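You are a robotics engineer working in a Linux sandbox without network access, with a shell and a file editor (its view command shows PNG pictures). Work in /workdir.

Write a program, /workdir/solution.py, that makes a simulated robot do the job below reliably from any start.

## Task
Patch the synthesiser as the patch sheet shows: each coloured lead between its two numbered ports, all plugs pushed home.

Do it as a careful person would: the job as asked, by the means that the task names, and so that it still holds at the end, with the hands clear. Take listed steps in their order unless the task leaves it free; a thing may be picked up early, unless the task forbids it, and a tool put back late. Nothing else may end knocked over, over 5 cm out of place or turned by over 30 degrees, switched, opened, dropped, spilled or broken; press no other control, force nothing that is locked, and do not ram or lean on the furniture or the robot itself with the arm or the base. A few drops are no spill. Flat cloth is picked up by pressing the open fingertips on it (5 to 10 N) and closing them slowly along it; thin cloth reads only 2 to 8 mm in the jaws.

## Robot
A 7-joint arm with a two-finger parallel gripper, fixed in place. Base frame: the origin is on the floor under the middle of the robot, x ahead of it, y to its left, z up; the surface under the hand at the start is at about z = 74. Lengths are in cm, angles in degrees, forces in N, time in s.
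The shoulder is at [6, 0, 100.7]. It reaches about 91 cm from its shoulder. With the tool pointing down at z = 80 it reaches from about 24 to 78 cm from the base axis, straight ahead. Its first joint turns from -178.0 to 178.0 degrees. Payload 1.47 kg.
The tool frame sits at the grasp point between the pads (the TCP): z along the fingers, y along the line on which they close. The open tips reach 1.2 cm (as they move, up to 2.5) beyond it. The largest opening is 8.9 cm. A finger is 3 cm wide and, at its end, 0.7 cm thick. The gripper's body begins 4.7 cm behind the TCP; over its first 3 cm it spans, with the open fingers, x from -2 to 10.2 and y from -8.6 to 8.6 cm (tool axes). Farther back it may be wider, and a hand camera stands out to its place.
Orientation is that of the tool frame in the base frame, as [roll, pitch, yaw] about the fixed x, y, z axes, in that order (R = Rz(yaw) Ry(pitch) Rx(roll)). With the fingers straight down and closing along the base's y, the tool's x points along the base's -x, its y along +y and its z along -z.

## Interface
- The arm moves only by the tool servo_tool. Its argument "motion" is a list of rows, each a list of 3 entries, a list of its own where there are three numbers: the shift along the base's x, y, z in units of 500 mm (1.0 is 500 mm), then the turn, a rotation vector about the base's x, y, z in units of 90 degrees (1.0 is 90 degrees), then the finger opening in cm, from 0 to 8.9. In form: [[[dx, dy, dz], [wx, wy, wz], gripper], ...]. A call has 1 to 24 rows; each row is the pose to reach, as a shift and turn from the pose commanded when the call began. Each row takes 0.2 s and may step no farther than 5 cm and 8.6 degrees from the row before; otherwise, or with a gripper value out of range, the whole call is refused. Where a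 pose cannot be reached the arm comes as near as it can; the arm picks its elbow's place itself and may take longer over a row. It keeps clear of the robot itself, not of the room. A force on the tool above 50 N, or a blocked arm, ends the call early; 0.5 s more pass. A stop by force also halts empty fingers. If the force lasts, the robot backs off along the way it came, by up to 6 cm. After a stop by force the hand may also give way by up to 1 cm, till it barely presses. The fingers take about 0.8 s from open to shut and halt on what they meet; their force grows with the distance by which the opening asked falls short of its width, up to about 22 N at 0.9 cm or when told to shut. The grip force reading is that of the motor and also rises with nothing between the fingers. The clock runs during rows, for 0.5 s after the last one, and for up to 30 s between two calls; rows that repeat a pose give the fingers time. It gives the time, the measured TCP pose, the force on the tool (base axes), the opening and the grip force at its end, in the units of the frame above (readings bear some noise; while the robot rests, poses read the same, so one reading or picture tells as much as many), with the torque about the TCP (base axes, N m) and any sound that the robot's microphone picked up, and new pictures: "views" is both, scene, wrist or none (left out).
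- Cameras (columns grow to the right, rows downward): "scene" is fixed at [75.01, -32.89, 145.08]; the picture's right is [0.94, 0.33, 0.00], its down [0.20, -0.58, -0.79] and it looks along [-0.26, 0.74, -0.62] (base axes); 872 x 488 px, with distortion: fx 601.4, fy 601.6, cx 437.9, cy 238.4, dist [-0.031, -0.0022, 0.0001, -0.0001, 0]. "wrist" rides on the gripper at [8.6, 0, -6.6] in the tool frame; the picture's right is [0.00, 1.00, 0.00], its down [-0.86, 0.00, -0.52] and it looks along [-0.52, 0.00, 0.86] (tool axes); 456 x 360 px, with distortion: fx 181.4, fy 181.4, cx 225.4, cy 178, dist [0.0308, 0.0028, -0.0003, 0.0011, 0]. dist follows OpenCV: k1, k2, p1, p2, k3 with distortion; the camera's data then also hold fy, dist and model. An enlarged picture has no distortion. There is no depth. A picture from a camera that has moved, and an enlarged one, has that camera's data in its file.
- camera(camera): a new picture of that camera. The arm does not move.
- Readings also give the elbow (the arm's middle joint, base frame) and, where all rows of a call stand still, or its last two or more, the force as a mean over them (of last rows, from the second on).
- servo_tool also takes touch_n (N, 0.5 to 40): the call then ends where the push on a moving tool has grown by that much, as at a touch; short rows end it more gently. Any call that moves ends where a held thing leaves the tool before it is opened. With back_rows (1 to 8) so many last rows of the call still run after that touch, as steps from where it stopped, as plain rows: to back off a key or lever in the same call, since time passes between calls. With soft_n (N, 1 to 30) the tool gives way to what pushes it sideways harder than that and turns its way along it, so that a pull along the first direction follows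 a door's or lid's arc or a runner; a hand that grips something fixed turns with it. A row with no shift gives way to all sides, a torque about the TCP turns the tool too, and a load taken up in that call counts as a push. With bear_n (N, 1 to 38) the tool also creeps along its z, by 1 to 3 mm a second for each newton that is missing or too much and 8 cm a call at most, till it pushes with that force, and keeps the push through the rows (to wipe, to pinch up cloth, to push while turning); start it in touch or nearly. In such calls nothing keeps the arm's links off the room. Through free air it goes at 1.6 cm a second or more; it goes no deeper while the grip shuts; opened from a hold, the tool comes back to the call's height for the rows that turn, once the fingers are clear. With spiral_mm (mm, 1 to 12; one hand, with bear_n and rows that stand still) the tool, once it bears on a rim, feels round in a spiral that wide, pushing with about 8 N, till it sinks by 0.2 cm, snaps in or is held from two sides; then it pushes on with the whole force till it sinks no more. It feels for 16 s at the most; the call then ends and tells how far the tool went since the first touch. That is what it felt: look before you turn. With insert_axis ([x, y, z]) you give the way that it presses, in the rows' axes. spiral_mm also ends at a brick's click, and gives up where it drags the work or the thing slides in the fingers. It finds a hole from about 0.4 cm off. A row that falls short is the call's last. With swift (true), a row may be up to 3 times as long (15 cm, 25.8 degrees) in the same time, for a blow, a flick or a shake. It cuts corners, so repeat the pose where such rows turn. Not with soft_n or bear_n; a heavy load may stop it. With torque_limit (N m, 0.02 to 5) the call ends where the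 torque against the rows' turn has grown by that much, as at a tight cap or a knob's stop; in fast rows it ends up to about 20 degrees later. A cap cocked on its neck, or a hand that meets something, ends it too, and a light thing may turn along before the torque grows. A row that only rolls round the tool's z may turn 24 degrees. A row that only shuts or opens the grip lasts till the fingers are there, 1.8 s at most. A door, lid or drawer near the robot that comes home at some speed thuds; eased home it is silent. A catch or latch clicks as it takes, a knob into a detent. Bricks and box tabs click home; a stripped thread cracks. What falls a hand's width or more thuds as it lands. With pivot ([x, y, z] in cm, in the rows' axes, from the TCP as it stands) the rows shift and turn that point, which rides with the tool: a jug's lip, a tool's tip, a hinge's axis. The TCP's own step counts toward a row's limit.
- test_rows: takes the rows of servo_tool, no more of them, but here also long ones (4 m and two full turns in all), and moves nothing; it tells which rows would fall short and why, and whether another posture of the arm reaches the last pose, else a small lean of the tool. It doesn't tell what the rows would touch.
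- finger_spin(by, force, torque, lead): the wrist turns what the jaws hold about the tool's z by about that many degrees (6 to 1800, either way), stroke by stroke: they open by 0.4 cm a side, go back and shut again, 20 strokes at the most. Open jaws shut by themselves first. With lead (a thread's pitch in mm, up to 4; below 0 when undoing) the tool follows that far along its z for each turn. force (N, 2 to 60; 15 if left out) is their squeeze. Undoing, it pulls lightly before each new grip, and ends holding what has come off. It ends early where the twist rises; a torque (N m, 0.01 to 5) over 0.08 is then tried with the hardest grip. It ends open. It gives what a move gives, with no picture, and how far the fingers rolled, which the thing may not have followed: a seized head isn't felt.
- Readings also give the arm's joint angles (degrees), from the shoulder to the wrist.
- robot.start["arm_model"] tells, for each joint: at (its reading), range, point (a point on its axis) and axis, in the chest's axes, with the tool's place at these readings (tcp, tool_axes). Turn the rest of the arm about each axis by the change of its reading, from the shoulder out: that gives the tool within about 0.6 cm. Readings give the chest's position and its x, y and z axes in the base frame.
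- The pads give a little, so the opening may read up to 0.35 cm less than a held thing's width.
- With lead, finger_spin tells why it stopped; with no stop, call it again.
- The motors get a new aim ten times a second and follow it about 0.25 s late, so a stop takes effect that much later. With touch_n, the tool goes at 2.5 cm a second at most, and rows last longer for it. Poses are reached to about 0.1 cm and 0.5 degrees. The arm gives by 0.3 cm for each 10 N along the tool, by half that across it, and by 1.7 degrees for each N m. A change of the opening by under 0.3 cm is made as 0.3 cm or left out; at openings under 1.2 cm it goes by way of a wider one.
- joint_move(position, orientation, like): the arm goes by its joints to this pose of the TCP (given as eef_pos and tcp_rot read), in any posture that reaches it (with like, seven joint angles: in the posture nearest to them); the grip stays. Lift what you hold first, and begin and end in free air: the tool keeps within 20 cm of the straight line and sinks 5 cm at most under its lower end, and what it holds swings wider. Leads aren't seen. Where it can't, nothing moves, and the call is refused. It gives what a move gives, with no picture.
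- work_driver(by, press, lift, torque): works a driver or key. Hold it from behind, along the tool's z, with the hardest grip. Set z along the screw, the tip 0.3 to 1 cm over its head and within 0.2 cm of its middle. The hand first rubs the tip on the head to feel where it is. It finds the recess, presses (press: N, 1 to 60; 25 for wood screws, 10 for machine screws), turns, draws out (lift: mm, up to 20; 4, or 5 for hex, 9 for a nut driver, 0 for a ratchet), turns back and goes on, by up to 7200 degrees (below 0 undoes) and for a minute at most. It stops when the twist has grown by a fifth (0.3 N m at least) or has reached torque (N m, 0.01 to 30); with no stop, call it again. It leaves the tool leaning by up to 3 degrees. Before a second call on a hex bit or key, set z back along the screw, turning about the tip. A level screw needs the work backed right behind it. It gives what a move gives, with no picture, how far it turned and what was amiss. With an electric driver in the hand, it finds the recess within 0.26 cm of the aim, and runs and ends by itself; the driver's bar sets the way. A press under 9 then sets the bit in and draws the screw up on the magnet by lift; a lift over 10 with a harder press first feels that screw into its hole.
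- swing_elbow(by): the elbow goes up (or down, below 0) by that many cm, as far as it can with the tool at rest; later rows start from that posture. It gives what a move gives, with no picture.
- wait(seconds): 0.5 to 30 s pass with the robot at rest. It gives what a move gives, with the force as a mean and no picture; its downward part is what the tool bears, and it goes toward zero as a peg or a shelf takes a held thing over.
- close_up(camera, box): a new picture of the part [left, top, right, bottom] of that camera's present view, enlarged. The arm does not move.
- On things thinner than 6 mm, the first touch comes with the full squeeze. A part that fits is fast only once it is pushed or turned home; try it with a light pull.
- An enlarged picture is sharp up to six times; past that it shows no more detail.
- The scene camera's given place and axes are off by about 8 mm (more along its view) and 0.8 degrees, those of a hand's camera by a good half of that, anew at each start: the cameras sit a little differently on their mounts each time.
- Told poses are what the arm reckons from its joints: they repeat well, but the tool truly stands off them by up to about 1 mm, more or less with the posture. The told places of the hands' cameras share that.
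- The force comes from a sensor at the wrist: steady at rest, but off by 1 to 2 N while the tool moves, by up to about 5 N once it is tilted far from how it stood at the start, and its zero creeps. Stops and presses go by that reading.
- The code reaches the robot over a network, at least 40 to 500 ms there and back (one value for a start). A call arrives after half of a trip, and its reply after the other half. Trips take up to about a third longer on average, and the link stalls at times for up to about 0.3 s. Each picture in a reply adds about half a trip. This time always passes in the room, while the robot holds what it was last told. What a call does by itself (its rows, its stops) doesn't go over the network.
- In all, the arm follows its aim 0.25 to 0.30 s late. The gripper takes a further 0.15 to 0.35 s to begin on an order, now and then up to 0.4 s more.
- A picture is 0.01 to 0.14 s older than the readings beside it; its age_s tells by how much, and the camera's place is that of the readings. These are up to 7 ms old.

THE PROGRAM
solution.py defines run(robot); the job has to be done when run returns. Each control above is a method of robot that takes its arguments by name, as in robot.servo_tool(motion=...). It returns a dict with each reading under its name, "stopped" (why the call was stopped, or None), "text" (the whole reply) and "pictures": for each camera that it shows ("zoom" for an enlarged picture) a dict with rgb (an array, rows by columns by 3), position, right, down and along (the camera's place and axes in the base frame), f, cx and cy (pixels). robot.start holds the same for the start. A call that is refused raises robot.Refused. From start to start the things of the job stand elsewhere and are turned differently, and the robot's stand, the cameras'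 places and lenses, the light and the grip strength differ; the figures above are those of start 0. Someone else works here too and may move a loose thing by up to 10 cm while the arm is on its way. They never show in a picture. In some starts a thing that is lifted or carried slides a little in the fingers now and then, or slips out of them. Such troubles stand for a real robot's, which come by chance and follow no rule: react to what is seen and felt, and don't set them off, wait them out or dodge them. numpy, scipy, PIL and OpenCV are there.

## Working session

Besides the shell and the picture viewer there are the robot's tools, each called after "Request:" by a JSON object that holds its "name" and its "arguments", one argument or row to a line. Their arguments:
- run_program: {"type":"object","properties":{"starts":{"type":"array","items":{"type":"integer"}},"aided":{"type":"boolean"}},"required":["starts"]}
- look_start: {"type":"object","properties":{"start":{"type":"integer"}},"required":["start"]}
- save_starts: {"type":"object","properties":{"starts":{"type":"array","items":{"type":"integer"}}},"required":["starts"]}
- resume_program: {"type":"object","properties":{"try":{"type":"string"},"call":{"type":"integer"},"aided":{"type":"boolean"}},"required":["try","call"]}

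Start 0 reads:
clock: 0.0
eef_pos: [18.98, 44.61, 110.67]
tcp_rot: [180.0, 0.0, -179.9]
force: [0.0, 0.0, 0.0]
torque: [0.0, 0.0, 0.0]
grip_width: 8.88
grasp_force: 0.0
joint angles: [72.6, -2.2, 1.1, 96.5, 0.0, 85.7, -106.4]
elbow: [7.09, 3.89, 130.19]
chest position: [0.0, 0.0, 100.7]
chest axes: [[1.0, 0.0, 0.0], [0.0, 1.0, 0.0], [0.0, 0.0, 1.0]]
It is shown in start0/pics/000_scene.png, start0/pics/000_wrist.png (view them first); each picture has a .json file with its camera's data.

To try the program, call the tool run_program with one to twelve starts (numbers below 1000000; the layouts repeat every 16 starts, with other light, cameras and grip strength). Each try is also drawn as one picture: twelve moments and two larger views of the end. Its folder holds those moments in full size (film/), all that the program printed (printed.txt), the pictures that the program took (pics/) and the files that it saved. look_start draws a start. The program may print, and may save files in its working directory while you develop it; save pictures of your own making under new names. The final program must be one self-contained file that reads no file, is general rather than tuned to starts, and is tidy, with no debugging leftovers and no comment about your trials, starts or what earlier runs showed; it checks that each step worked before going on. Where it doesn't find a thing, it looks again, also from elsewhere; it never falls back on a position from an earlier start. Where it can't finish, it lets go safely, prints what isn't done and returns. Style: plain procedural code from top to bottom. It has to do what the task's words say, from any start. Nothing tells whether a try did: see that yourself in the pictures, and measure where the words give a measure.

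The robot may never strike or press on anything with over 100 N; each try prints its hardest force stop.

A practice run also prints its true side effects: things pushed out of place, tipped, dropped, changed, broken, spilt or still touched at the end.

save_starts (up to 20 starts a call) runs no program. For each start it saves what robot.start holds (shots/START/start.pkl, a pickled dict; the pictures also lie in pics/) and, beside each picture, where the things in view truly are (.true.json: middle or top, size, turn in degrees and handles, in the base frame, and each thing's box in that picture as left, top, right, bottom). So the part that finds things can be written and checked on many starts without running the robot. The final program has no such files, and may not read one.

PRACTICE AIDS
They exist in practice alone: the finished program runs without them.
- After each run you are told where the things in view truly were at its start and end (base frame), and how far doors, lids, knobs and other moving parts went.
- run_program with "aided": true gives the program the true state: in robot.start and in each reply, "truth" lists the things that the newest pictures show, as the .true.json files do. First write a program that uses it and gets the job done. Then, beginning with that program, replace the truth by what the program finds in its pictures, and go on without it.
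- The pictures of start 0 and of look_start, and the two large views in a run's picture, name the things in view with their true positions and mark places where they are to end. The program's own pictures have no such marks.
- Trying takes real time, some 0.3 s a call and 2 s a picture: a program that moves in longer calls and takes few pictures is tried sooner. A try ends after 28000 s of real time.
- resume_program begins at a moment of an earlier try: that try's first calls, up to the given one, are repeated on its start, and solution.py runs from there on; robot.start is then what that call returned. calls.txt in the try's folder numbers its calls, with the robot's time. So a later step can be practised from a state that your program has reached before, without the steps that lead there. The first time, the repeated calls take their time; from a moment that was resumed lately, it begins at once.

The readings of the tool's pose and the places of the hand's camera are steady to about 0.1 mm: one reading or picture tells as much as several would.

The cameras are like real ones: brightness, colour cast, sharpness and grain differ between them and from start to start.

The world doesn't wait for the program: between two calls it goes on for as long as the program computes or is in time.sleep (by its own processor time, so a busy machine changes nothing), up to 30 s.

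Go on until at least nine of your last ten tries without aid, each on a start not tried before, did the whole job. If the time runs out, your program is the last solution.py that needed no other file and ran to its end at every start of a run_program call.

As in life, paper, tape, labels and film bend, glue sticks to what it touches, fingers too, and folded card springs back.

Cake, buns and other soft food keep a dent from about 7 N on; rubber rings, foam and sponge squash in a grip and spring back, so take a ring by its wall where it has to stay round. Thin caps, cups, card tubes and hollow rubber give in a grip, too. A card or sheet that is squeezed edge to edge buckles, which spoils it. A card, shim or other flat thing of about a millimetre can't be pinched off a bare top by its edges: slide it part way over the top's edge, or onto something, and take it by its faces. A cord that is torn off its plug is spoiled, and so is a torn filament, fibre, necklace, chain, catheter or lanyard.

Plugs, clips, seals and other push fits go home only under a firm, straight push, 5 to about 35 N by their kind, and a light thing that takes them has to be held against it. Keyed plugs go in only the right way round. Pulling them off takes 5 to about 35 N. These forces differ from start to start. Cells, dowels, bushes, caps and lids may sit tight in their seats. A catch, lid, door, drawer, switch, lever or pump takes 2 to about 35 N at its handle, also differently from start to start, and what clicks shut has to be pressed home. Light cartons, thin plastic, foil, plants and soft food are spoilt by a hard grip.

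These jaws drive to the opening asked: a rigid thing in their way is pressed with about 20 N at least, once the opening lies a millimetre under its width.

```bash
cd /workdir; ls -laR . | head -50; cat start0/pics/*.json; nproc; free -g; python3 -V
```

```text
.:
total 16
drwxr-xr-x  4 agent agent 4096 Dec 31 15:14 .
drwxr-xr-x 22 root  root  4096 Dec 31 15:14 ..
drwxr-xr-x  2 agent agent 4096 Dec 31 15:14 pics
drwxr-xr-x  3 agent agent 4096 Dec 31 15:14 start0

./pics:
total 8
drwxr-xr-x 2 agent agent 4096 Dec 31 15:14 .
drwxr-xr-x 4 agent agent 4096 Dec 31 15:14 ..

./start0:
total 12
drwxr-xr-x 3 agent agent 4096 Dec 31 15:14 .
drwxr-xr-x 4 agent agent 4096 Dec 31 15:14 ..
drwxr-xr-x 2 agent agent 4096 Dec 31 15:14 pics

./start0/pics:
total 872
drwxr-xr-x 2 agent agent   4096 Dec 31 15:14 .
drwxr-xr-x 3 agent agent   4096 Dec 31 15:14 ..
-rw-r--r-- 1 agent agent    275 Jan  1  1970 000_scene.json
-rw-r--r-- 1 agent agent 635582 Jan  1  1970 000_scene.png
-rw-r--r-- 1 agent agent    271 Jan  1  1970 000_wrist.json
-rw-r--r-- 1 agent agent 236860 Jan  1  1970 000_wrist.png
{"position": [75.01, -32.89, 145.08], "right": [0.9447, 0.3279, 0.0], "down": [0.2026, -0.5836, -0.7863], "along": [-0.2578, 0.7429, -0.6178], "f": 601.4, "cx": 437.9, "cy": 238.4, "fy": 601.6, "dist": [-0.031, -0.0022, 0.0001, -0.0001, 0], "model": "radial", "age_s": 0.079}{"position": [10.35, 44.49, 117.29], "right": [-0.0022, 1.0, 0.0008], "down": [0.8558, 0.0015, 0.5172], "along": [0.5172, 0.0019, -0.8558], "f": 181.4, "cx": 225.4, "cy": 178.0, "fy": 181.4, "dist": [0.0308, 0.0028, -0.0003, 0.0011, 0], "model": "radial", "age_s": 0.069}2
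               total        used        free      shared  buff/cache   available
Mem:               3           0           3           0           0           3
Swap:              0           0           0
Python 3.13.15
```

View /workdir/start0/pics/000_scene.png

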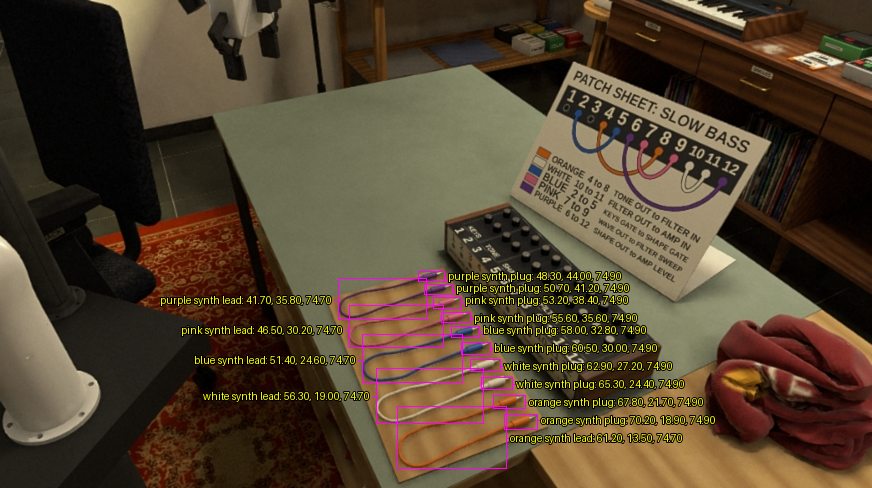

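View /workdir/start0/pics/000_wrist.png

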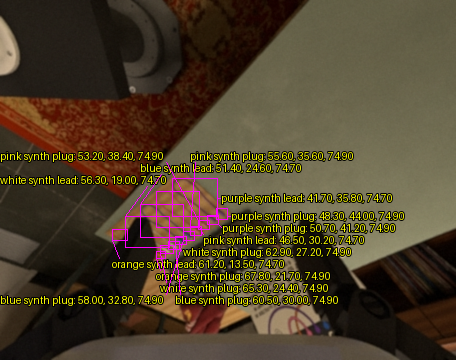

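Request:
{"name": "save_starts", "arguments": {
  "starts": [0,1,2,3,4,5,6,7,8,9,10,11,12,13,14,15]
}}

```text
shots/0: start.pkl, pics/000_scene.true.json, pics/000_wrist.true.json
shots/1: start.pkl, pics/000_scene.true.json, pics/000_wrist.true.json
shots/2: start.pkl, pics/000_scene.true.json, pics/000_wrist.true.json
shots/3: start.pkl, pics/000_scene.true.json, pics/000_wrist.true.json
shots/4: start.pkl, pics/000_scene.true.json, pics/000_wrist.true.json
shots/5: start.pkl, pics/000_scene.true.json, pics/000_wrist.true.json
shots/6: start.pkl, pics/000_scene.true.json, pics/000_wrist.true.json
shots/7: start.pkl, pics/000_scene.true.json, pics/000_wrist.true.json
shots/8: start.pkl, pics/000_scene.true.json, pics/000_wrist.true.json
shots/9: start.pkl, pics/000_scene.true.json, pics/000_wrist.true.json
shots/10: start.pkl, pics/000_scene.true.json, pics/000_wrist.true.json
shots/11: start.pkl, pics/000_scene.true.json, pics/000_wrist.true.json
shots/12: start.pkl, pics/000_scene.true.json, pics/000_wrist.true.json
shots/13: start.pkl, pics/000_scene.true.json, pics/000_wrist.true.json
shots/14: start.pkl, pics/000_scene.true.json, pics/000_wrist.true.json
shots/15: start.pkl, pics/000_scene.true.json, pics/000_wrist.true.json
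```

```bash
cd /workdir; ls -R shots | head -30; cat shots/0/pics/*scene*.true.json; python3 -c "
import pickle
d=pickle.load(open('shots/0/start.pkl','rb'))
for k,v in d.items():
    if k!='pictures': print(k,v)
for k,v in d['pictures'].items():
    print(k,{a:(b if a!='rgb' else b.shape) for a,b in v.items()})
"; pip list 2>/dev/null
```

```text
shots:
0
1
10
11
12
13
14
15
2
3
4
5
6
7
8
9

shots/0:
pics
start.pkl

shots/0/pics:
000_scene.json
000_scene.png
000_scene.true.json
000_wrist.json
000_wrist.png
000_wrist.true.json

{"time_s": 0.0, "things": [{"name": "orange synth lead", "centre": [61.2, 13.5, 74.7], "corners": [[55.5, 10.7, 74.6], [58.2, 7.9, 74.6], [68.4, 17.4, 74.9], [66.0, 20.1, 74.9]], "top_z": 74.9, "box": [397, 406, 506, 468]}, {"name": "orange synth plug", "centre": [70.2, 18.9, 74.9], "size": [1.1, 1.1, 5.0], "yaw": 131.0, "tilt": 90, "foot_top_z": [74.4, 75.5], "box": [504, 414, 537, 429]}, {"name": "orange synth plug", "centre": [67.8, 21.7, 74.9], "size": [1.1, 1.1, 5.0], "yaw": 131.0, "tilt": 90, "foot_top_z": [74.4, 75.5], "box": [493, 395, 525, 408]}, {"name": "white synth lead", "centre": [56.3, 19.0, 74.7], "corners": [[52.4, 13.4, 74.6], [63.6, 22.9, 74.9], [61.2, 25.7, 74.9], [50.1, 15.9, 74.6]], "top_z": 74.9, "box": [376, 368, 483, 423]}, {"name": "white synth plug", "centre": [65.3, 24.4, 74.9], "size": [1.1, 1.1, 5.0], "yaw": 131.0, "tilt": 90, "foot_top_z": [74.4, 75.5], "box": [481, 377, 512, 389]}, {"name": "white synth plug", "centre": [62.9, 27.2, 74.9], "size": [1.1, 1.1, 5.0], "yaw": 131.0, "tilt": 90, "foot_top_z": [74.4, 75.5], "box": [470, 359, 500, 371]}, {"name": "blue synth lead", "centre": [51.4, 24.6, 74.7], "corners": [[47.5, 19.4, 74.6], [58.7, 28.5, 74.9], [56.3, 31.3, 74.9], [45.2, 22.0, 74.6]], "top_z": 74.9, "box":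 [362, 334, 462, 382]}, {"name": "blue synth plug", "centre": [60.5, 30.0, 74.9], "size": [1.1, 1.1, 5.0], "yaw": 131.0, "tilt": 90, "foot_top_z": [74.4, 75.5], "box": [461, 342, 490, 354]}, {"name": "blue synth plug", "centre": [58.0, 32.8, 74.9], "size": [1.1, 1.1, 5.0], "yaw": 131.0, "tilt": 90, "foot_top_z": [74.4, 75.5], "box": [451, 326, 479, 337]}, {"name": "pink synth lead", "centre": [46.5, 30.2, 74.7], "corners": [[42.7, 25.0, 74.6], [53.9, 34.1, 74.9], [51.4, 36.9, 74.9], [40.4, 27.6, 74.6]], "top_z": 74.9, "box": [349, 305, 443, 347]}, {"name": "pink synth plug", "centre": [55.6, 35.6, 74.9], "size": [1.1, 1.1, 5.0], "yaw": 131.0, "tilt": 90, "foot_top_z": [74.4, 75.5], "box": [441, 312, 470, 322]}, {"name": "pink synth plug", "centre": [53.2, 38.4, 74.9], "size": [1.1, 1.1, 5.0], "yaw": 131.0, "tilt": 90, "foot_top_z": [74.4, 75.5], "box": [433, 297, 461, 308]}, {"name": "purple synth lead", "centre": [41.7, 35.8, 74.7], "corners": [[36.0, 33.1, 74.6], [38.8, 30.2, 74.6], [49.0, 39.7, 74.9], [46.6, 42.5, 74.9]], "top_z": 74.9, "box": [338, 278, 426, 319]}, {"name": "purple synth plug", "centre": [50.7, 41.2, 74.9], "size": [1.1, 1.1, 5.0], "yaw": 131.0, "tilt": 90, "foot_top_z": [74.4, 75.5], "box": [424, 284, 452, 294]}, {"name": "purple synth plug", "centre": [48.3, 44.0, 74.9], "size": [1.1, 1.1, 5.0], "yaw": 131.0, "tilt": 90, "foot_top_z": [74.4, 75.5], "box": [418, 271, 444, 281]}]}stopped None
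text clock: 0.0
eef_pos: [18.98, 44.61, 110.67]
tcp_rot: [180.0, 0.0, -179.9]
force: [0.0, 0.0, 0.0]
torque: [0.0, 0.0, 0.0]
grip_width: 8.88
grasp_force: 0.0
joint angles: [72.6, -2.2, 1.1, 96.5, 0.0, 85.7, -106.4]
elbow: [7.09, 3.89, 130.19]
chest position: [0.0, 0.0, 100.7]
chest axes: [[1.0, 0.0, 0.0], [0.0, 1.0, 0.0], [0.0, 0.0, 1.0]]
clock 0.0
eef_pos [18.98, 44.61, 110.67]
tcp_rot [180.0, 0.0, -179.9]
force [0.0, 0.0, 0.0]
torque [0.0, 0.0, 0.0]
grip_width 8.88
grasp_force 0.0
joint angles [72.6, -2.2, 1.1, 96.5, 0.0, 85.7, -106.4]
elbow [7.09, 3.89, 130.19]
chest position [0.0, 0.0, 100.7]
chest axes [[1.0, 0.0, 0.0], [0.0, 1.0, 0.0], [0.0, 0.0, 1.0]]
arm_model {'at': [72.59, -2.25, 1.13, 96.5, 0.02, 85.71, -106.36], 'range': [[-175.0, 175.0], [-116.0, 118.0], [-175.0, 175.0], [-3.0, 181.0], [-175.0, 175.0], [-95.0, 178.0], [-175.0, 175.0]], 'point': [[6.0, 0.0, 0.0], [6.0, 0.0, 0.0], [5.66, -1.1, 29.28], [7.13, 3.94, 29.48], [16.86, 37.28, 34.67], [16.86, 37.28, 34.67], [18.99, 44.58, 24.97]], 'axis': [[0.0, 0.0, 1.0], [-0.9542, 0.2991, 0.0], [-0.0117, -0.0374, 0.9992], [-0.9599, 0.2802, -0.0008], [0.2795, 0.9573, -0.0743], [-0.9599, 0.2803, -0.0004], [0.0006, 0.0004, -1.0]], 'slides': [False, False, False, False, False, False, False], 'tcp': [19.0, 44.59, 9.99], 'tool_axes': [[-1.0, -0.0016, -0.0006], [-0.0016, 1.0, 0.0004], [0.0006, 0.0004, -1.0]]}
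scene {'position': array([ 75.01, -32.89, 145.08]), 'right': array([0.9447, 0.3279, 0.    ]), 'down': array([ 0.2026, -0.5836, -0.7863]), 'along': array([-0.2578,  0.7429, -0.6178]), 'f': 601.4, 'cx': 437.9, 'cy': 238.4, 'fy': 601.6, 'dist': array([-0.031 , -0.0022,  0.0001, -0.0001,  0.    ]), 'model': 'radial', 'age_s': 0.079, 'rgb': (488, 872, 3)}
wrist {'position': array([ 10.35,  44.49, 117.29]), 'right': array([-2.2e-03,  1.0e+00,  8.0e-04]), 'down': array([0.8558, 0.0015, 0.5172]), 'along': array([ 0.5172,  0.0019, -0.8558]), 'f': 181.4, 'cx': 225.4, 'cy': 178.0, 'fy': 181.4, 'dist': array([ 0.0308,  0.0028, -0.0003,  0.0011,  0.    ]), 'model': 'radial', 'age_s': 0.069, 'rgb': (360, 456, 3)}
```

```bash
cd /workdir; mkdir -p v; python3 -c "
import pickle, numpy as np, cv2, json
from PIL import Image
ims=[]
for s in range(16):
    d=pickle.load(open(f'shots/{s}/start.pkl','rb'))
    im=d['pictures']['scene']['rgb'].copy()
    cv2.putText(im,str(s),(10,30),0,1,(255,255,0),2)
    ims.append(im)
    t=json.load(open(f'shots/{s}/pics/000_scene.true.json'))
    pl=[x for x in t['things'] if 'plug' in x['name']]
    print(s,d['eef_pos'],d['tcp_rot'],d['chest position'],d['pictures']['scene']['position'],d['pictures']['scene']['f'],d['pictures']['wrist']['f'],len(pl),pl[0]['centre'],pl[-1]['centre'],pl[0]['yaw'],pl[0]['size'],set(x['name'] for x in t['things'] if 'lead' not in x['name']))
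for k in range(4):
    a=ims[4*k:4*k+4]
    Image.fromarray(np.vstack([np.hstack(a[:2]),np.hstack(a[2:])])).save(f'v/m{k}.png')
"; python3 -c "import cv2,scipy,numpy;print(cv2.__version__,scipy.__version__,numpy.__version__)"; python3 -c "import matplotlib"; python3 -c "import sklearn"; python3 -c "import torch"; python3 -c "import mujoco"; fc-list | head
```

```text
0 [18.98, 44.61, 110.67] [180.0, 0.0, -179.9] [0.0, 0.0, 100.7] [ 75.01 -32.89 145.08] 601.4 181.4 10 [70.2, 18.9, 74.9] [48.3, 44.0, 74.9] 131.0 [1.1, 1.1, 5.0] {'pink synth plug', 'blue synth plug', 'orange synth plug', 'purple synth plug', 'white synth plug'}
1 [45.07, -7.31, 107.69] [180.0, 0.0, -180.0] [0.02, -0.01, 100.69] [ 74.04 -48.61 145.  ] 631.1 181.4 10 [69.5, 4.3, 74.9] [46.0, 27.8, 74.9] 135.0 [1.1, 1.1, 5.0] {'pink synth plug', 'blue synth plug', 'orange synth plug', 'purple synth plug', 'white synth plug'}
2 [46.74, 25.83, 101.06] [-180.0, 0.0, -180.0] [-0.02, 0.0, 100.72] [ 54.57 -41.51 140.8 ] 646.5 181.4 10 [65.2, 17.3, 74.9] [41.9, 41.2, 74.9] 134.0 [1.1, 1.1, 5.0] {'pink synth plug', 'blue synth plug', 'orange synth plug', 'purple synth plug', 'white synth plug'}
3 [12.4, 48.27, 106.61] [180.0, 0.0, 179.9] [-0.0, -0.02, 100.71] [-48.89  27.42 141.23] 646.5 181.4 10 [46.2, 47.2, 74.9] [12.9, 47.2, 74.9] 180.0 [1.1, 1.1, 5.0] {'pink synth plug', 'blue synth plug', 'orange synth plug', 'purple synth plug', 'patchable synthesiser', 'white synth plug'}
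4 [29.35, 34.63, 102.02] [180.0, 0.0, -180.0] [-0.01, 0.03, 100.72] [ 59.96 -43.71 145.62] 630.6 181.4 10 [62.5, 11.3, 74.9] [38.9, 34.9, 74.9] 135.0 [1.1, 1.1, 5.0] {'pink synth plug', 'blue synth plug', 'orange synth plug', 'purple synth plug', 'white synth plug'}
5 [46.02, -23.44, 106.05] [-180.0, 0.0, -179.9] [0.02, -0.01, 100.69] [ 77.7  -49.86 148.12] 646.5 181.4 10 [69.5, 4.3, 74.9] [46.0, 27.8, 74.9] 135.0 [1.1, 1.1, 5.0] {'pink synth plug', 'blue synth plug', 'orange synth plug', 'purple synth plug', 'white synth plug'}
6 [42.69, 28.46, 104.09] [-180.0, 0.0, -180.0] [0.01, 0.01, 100.71] [ 71.96 -31.09 149.5 ] 646.5 181.4 10 [69.5, 18.4, 74.9] [46.0, 42.0, 74.9] 135.0 [1.1, 1.1, 5.0] {'pink synth plug', 'blue synth plug', 'orange synth plug', 'purple synth plug', 'white synth plug'}
7 [39.37, -23.79, 104.8] [-180.0, 0.1, 179.9] [-0.01, -0.01, 100.71] [-20.39  58.77 119.37] 646.5 181.4 10 [69.5, 4.3, 74.9] [46.0, 27.8, 74.9] 135.0 [1.1, 1.1, 5.0] {'pink synth plug', 'blue synth plug', 'orange synth plug', 'purple synth plug', 'white synth plug'}
8 [45.98, 5.1, 103.89] [180.0, -0.1, 179.9] [-0.0, 0.01, 100.71] [ 28.07 -90.65 138.97] 646.5 181.4 10 [42.2, -41.1, 74.9] [42.2, -7.8, 74.9] 90.0 [1.1, 1.1, 5.0] {'pink synth plug', 'blue synth plug', 'orange synth plug', 'purple synth plug', 'patchable synthesiser', 'white synth plug'}
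9 [41.2, 34.03, 103.79] [179.9, 0.1, -180.0] [-0.0, -0.01, 100.7] [ 71.27 -53.82 127.88] 646.5 181.4 10 [69.5, 11.4, 74.9] [46.0, 34.9, 74.9] 135.0 [1.1, 1.1, 5.0] {'pink synth plug', 'blue synth plug', 'orange synth plug', 'purple synth plug', 'patchable synthesiser', 'white synth plug'}
10 [47.2, 25.06, 101.96] [-180.0, 0.1, 180.0] [-0.02, -0.0, 100.71] [ 67.17  79.91 162.56] 646.5 181.4 10 [45.6, 12.1, 74.9] [68.5, 36.3, 74.9] 46.0 [1.1, 1.1, 5.0] {'pink synth plug', 'blue synth plug', 'orange synth plug', 'purple synth plug', 'white synth plug'}
11 [30.76, 35.12, 109.36] [-180.0, 0.0, -180.0] [0.0, -0.01, 100.7] [-23.82  31.15 134.82] 646.5 181.4 10 [69.5, 4.3, 74.9] [46.0, 27.8, 74.9] 135.0 [1.1, 1.1, 5.0] {'pink synth plug', 'blue synth plug', 'orange synth plug', 'purple synth plug', 'white synth plug'}
12 [38.86, 3.5, 109.08] [179.9, 0.1, 180.0] [-0.01, -0.03, 100.68] [ 90.06 -44.48 129.01] 646.5 181.4 10 [70.3, 11.7, 74.9] [46.9, 35.3, 74.9] 135.0 [1.1, 1.1, 5.0] {'pink synth plug', 'blue synth plug', 'orange synth plug', 'purple synth plug', 'white synth plug'}
13 [45.41, 8.81, 101.75] [-180.0, 0.0, 180.0] [0.0, -0.0, 100.69] [ 67.7  -47.84 144.99] 638.1 181.4 10 [67.0, 8.6, 74.9] [43.2, 31.8, 74.9] 136.0 [1.1, 1.1, 5.0] {'pink synth plug', 'blue synth plug', 'orange synth plug', 'purple synth plug', 'white synth plug'}
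14 [45.79, 6.77, 100.87] [179.9, 0.0, 180.0] [-0.02, 0.02, 100.72] [ 70.66 -55.95 118.89] 646.5 181.4 10 [69.5, 11.3, 74.9] [46.0, 34.9, 74.9] 135.0 [1.1, 1.1, 5.0] {'pink synth plug', 'blue synth plug', 'orange synth plug', 'purple synth plug', 'white synth plug'}
15 [44.61, 12.25, 103.34] [180.0, 0.0, 180.0] [-0.01, 0.02, 100.71] [  6.33 109.39 137.29] 646.5 181.4 10 [43.9, 30.8, 74.9] [42.8, 64.0, 74.9] 92.0 [1.1, 1.1, 5.0] {'pink synth plug', 'blue synth plug', 'orange synth plug', 'red tour t-shirt', 'purple synth plug', 'white synth plug'}
4.12.0 1.16.1 2.3.5Traceback (most recent call last):
  File "<string>", line 1, in <module>
    import matplotlib
ModuleNotFoundError: No module named 'matplotlib'
Traceback (most recent call last):
  File "<string>", line 1, in <module>
    import sklearn
ModuleNotFoundError: No module named 'sklearn'
Traceback (most recent call last):
  File "<string>", line 1, in <module>
    import torch
ModuleNotFoundError: No module named 'torch'
bash: fc-list: command not found
```

View /workdir/v/m0.png

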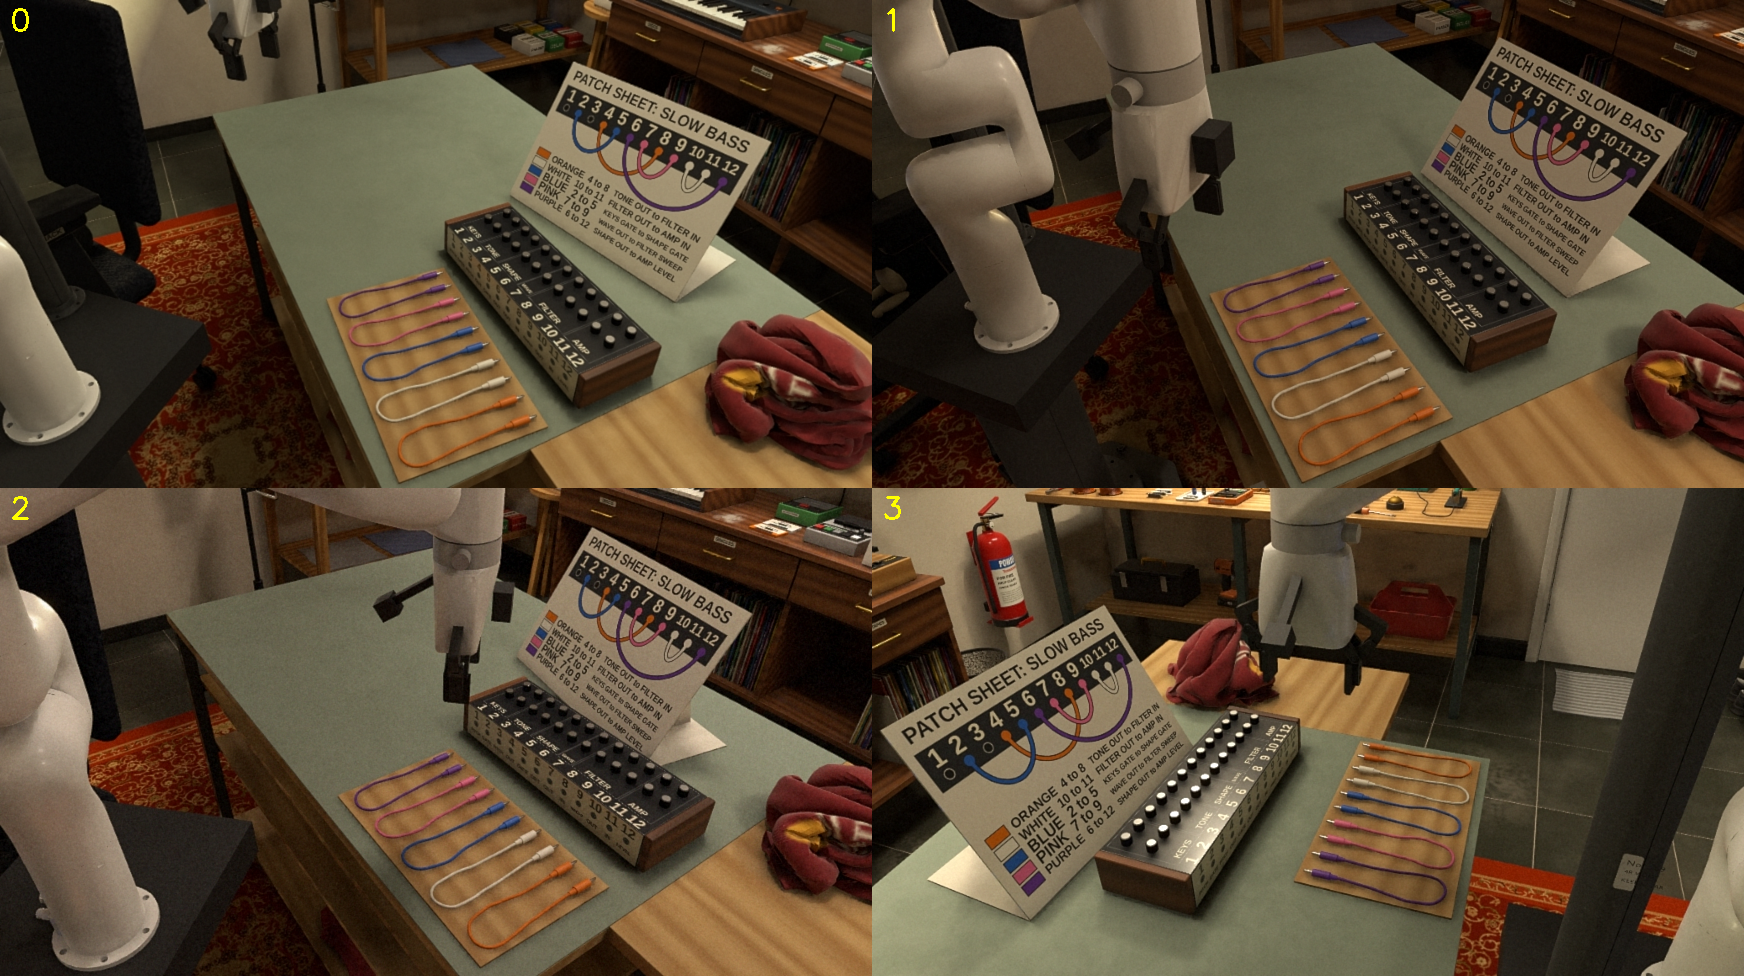

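View /workdir/v/m1.png

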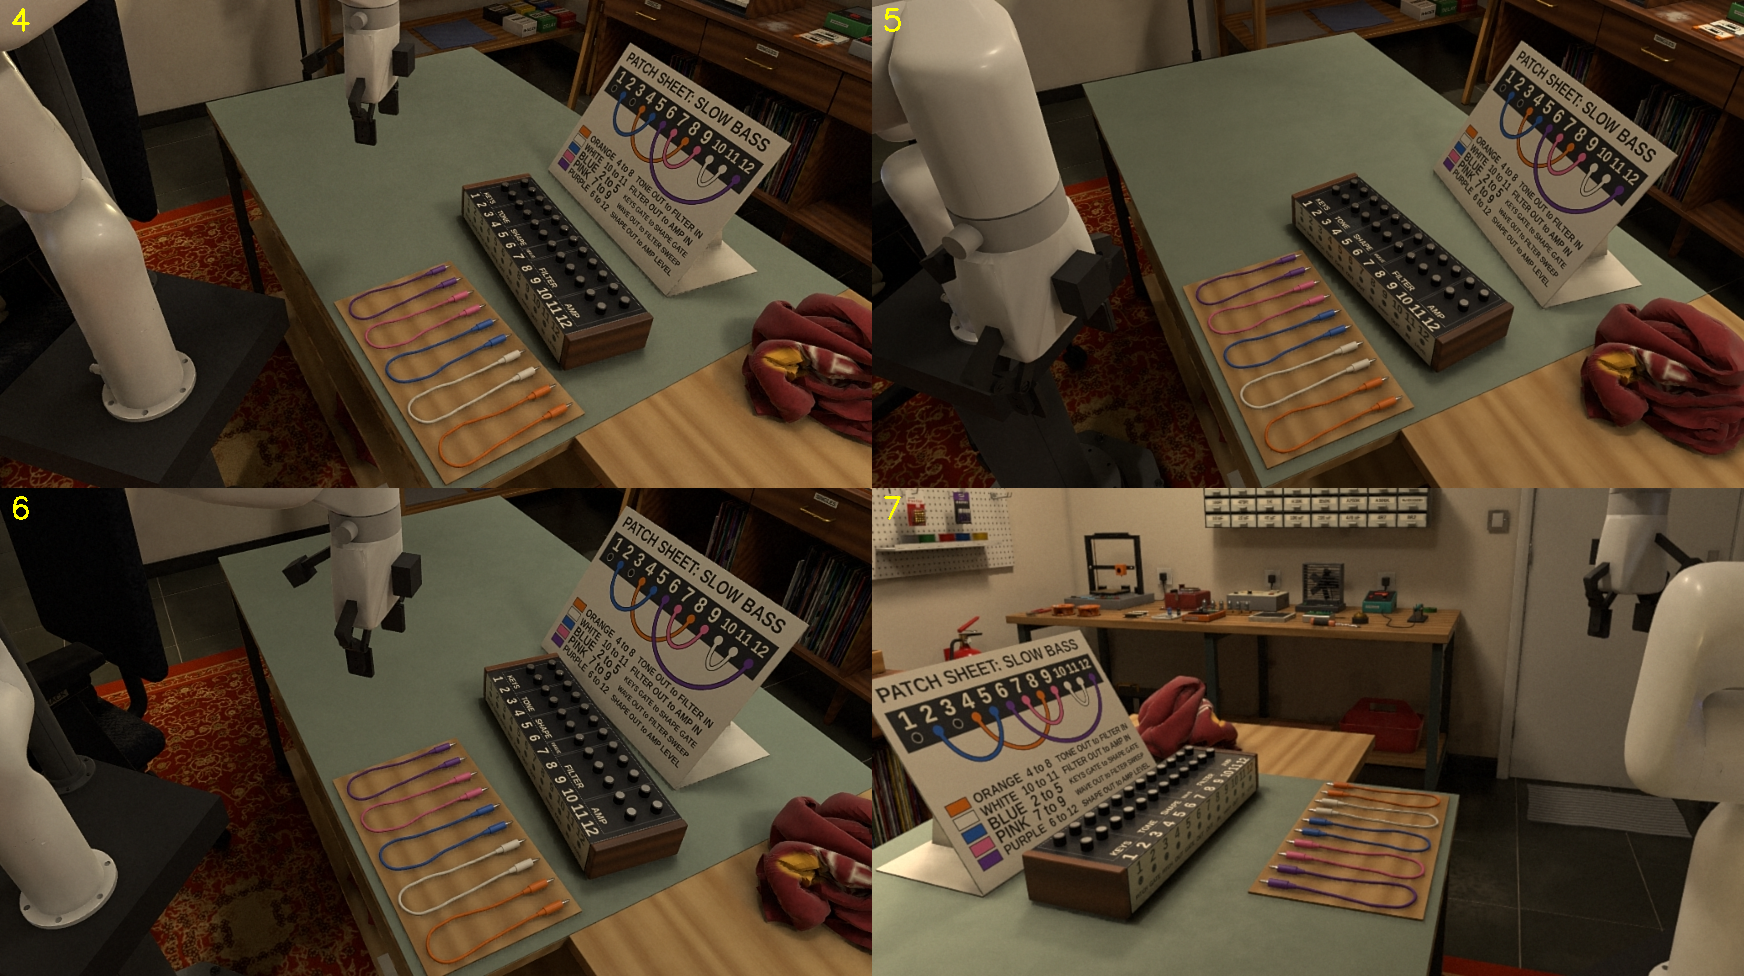

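View /workdir/v/m2.png

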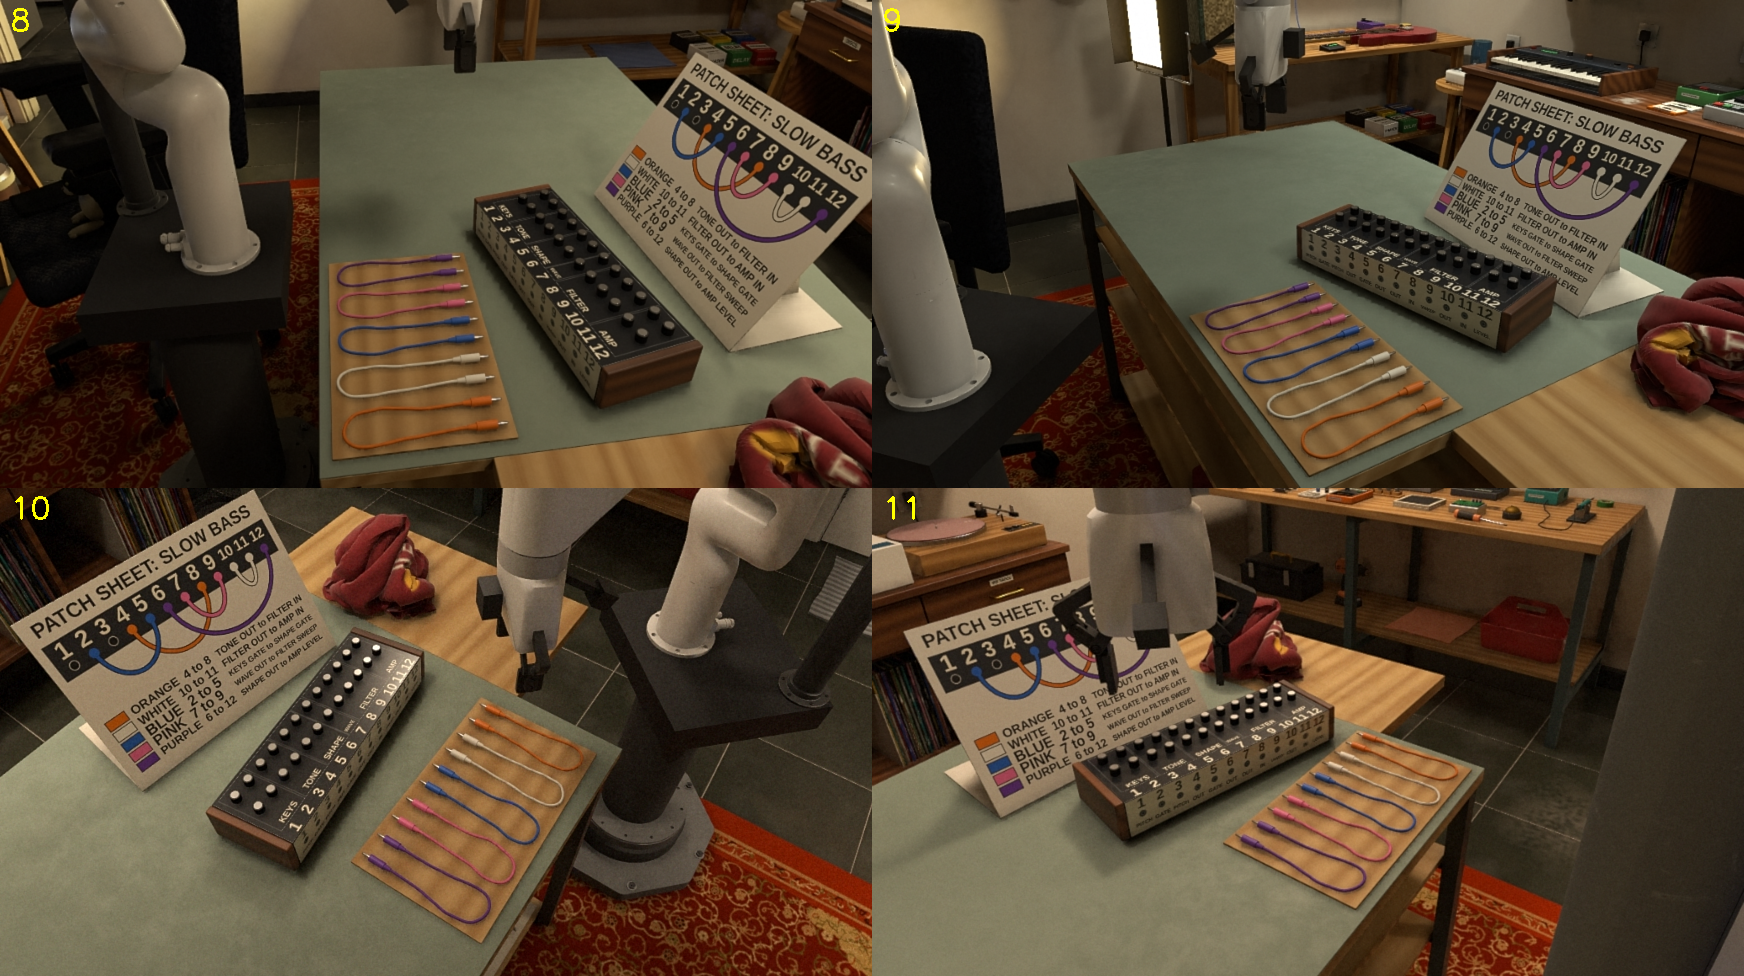

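View /workdir/v/m3.png

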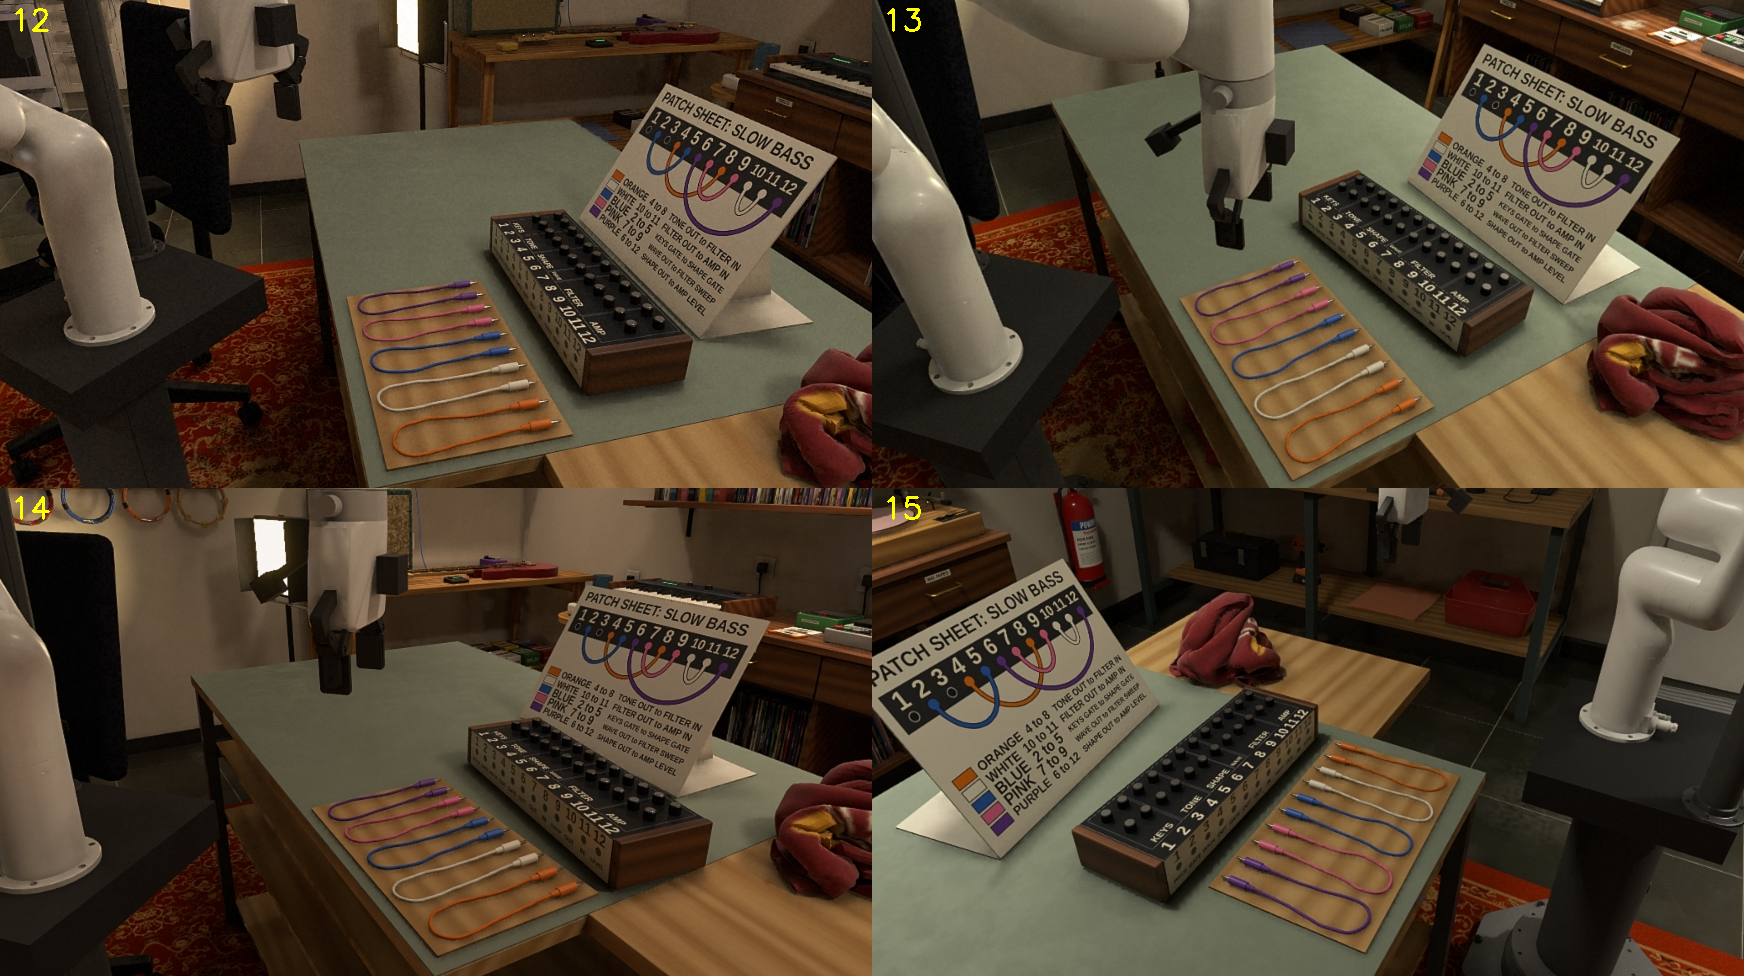

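```bash
cd /workdir; python3 -c "
import json
for s in range(16):
  for c in ['scene','wrist']:
    t=json.load(open(f'shots/{s}/pics/000_{c}.true.json'))
    for x in t['things']:
        if 'plug' not in x['name'] and 'lead' not in x['name']: print(s,c,x)
"
python3 -c "
import pickle, numpy as np, cv2, json
from PIL import Image
ims=[]
for s in range(16):
    d=pickle.load(open(f'shots/{s}/start.pkl','rb'))
    im=d['pictures']['wrist']['rgb'].copy()
    cv2.putText(im,str(s),(10,30),0,1,(255,255,0),2)
    ims.append(im)
    print(s,d['joint angles'])
Image.fromarray(np.vstack([np.hstack(ims[4*k:4*k+4]) for k in range(4)])).save(f'v/w.png')
"
```

```text
3 scene {'name': 'patchable synthesiser', 'centre': [21.9, 67.7, 77.9], 'size': [41.8, 14.0, 7.9], 'yaw': -1.0, 'tilt': 0, 'foot_top_z': [74.0, 81.9], 'box': [222, 217, 429, 428]}
3 wrist {'name': 'patchable synthesiser', 'centre': [21.9, 67.7, 77.9], 'size': [41.8, 14.0, 7.9], 'yaw': -1.0, 'tilt': 0, 'foot_top_z': [74.0, 81.9], 'box': [269, 39, 422, 243]}
8 scene {'name': 'patchable synthesiser', 'centre': [59.2, -18.7, 77.9], 'size': [41.8, 14.0, 7.9], 'yaw': -79.0, 'tilt': 0, 'foot_top_z': [74.0, 81.9], 'box': [472, 184, 703, 409]}
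8 wrist {'name': 'patchable synthesiser', 'centre': [59.2, -18.7, 77.9], 'size': [41.8, 14.0, 7.9], 'yaw': -79.0, 'tilt': 0, 'foot_top_z': [74.0, 81.9], 'box': [-13, 131, 217, 237]}
9 scene {'name': 'patchable synthesiser', 'centre': [63.5, 41.6, 77.9], 'size': [41.8, 14.0, 7.9], 'yaw': -30.0, 'tilt': 0, 'foot_top_z': [74.0, 81.9], 'box': [424, 204, 686, 353]}
9 wrist {'name': 'patchable synthesiser', 'centre': [63.5, 41.6, 77.9], 'size': [41.8, 14.0, 7.9], 'yaw': -30.0, 'tilt': 0, 'foot_top_z': [74.0, 81.9], 'box': [193, 126, 357, 285]}
15 scene {'name': 'red tour t-shirt', 'centre': [80.0, 14.9, 78.1], 'corners': [[66.0, 15.1, 74.2], [79.5, 3.0, 74.7], [94.0, 10.7, 75.2], [81.4, 26.2, 76.9]], 'top_z': 88.1, 'own_corners': [[93.6, 10.6, 74.2], [80.0, 13.1, 74.1], [88.6, 22.6, 74.3], [87.0, 7.1, 74.1]], 'lies_open': 0.13, 'neck': [66.1, 15.8, 74.9], 'box': [296, 104, 411, 198]}
15 wrist {'name': 'red tour t-shirt', 'centre': [80.0, 14.9, 78.1], 'corners': [[66.0, 15.1, 74.2], [79.5, 3.0, 74.7], [94.0, 10.7, 75.2], [81.4, 26.2, 76.9]], 'top_z': 88.1, 'own_corners': [[93.6, 10.6, 74.2], [80.0, 13.1, 74.1], [88.6, 22.6, 74.3], [87.0, 7.1, 74.1]], 'lies_open': 0.13, 'neck': [66.1, 15.8, 74.9], 'box': [194, 206, 280, 296]}
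0 [72.6, -2.2, 1.1, 96.5, 0.0, 85.7, -106.4]
1 [-40.0, -17.6, 24.8, 115.0, 7.4, 81.1, 162.6]
2 [28.7, 1.0, 3.8, 108.6, -0.1, 70.4, -147.5]
3 [82.3, 1.5, 0.2, 98.9, 0.0, 79.6, -97.4]
4 [55.9, -11.6, 0.1, 120.5, 0.0, 71.1, -124.0]
5 [-31.5, -3.1, 1.1, 105.0, 0.1, 78.1, 149.5]
6 [37.3, -2.9, 0.5, 108.1, 0.0, 74.8, -142.2]
7 [-40.2, -13.7, 4.1, 117.9, 1.1, 75.6, 143.7]
8 [49.0, -18.7, -36.1, 120.1, -11.3, 75.6, -162.7]
9 [42.4, 1.9, 1.6, 103.1, 0.0, 74.9, -135.9]
10 [28.3, 0.8, 3.0, 107.4, -0.1, 71.8, -148.7]
11 [53.2, -9.4, 1.5, 106.3, 0.2, 83.1, -125.4]
12 [79.4, -50.4, -44.4, 120.8, -33.0, 98.4, -137.9]
13 [55.1, -18.3, -37.5, 123.1, -11.6, 72.0, -157.3]
14 [52.8, -18.4, -38.4, 124.5, -11.9, 70.6, -160.1]
15 [65.0, -19.7, -41.1, 120.5, -13.2, 74.9, -150.8]
```

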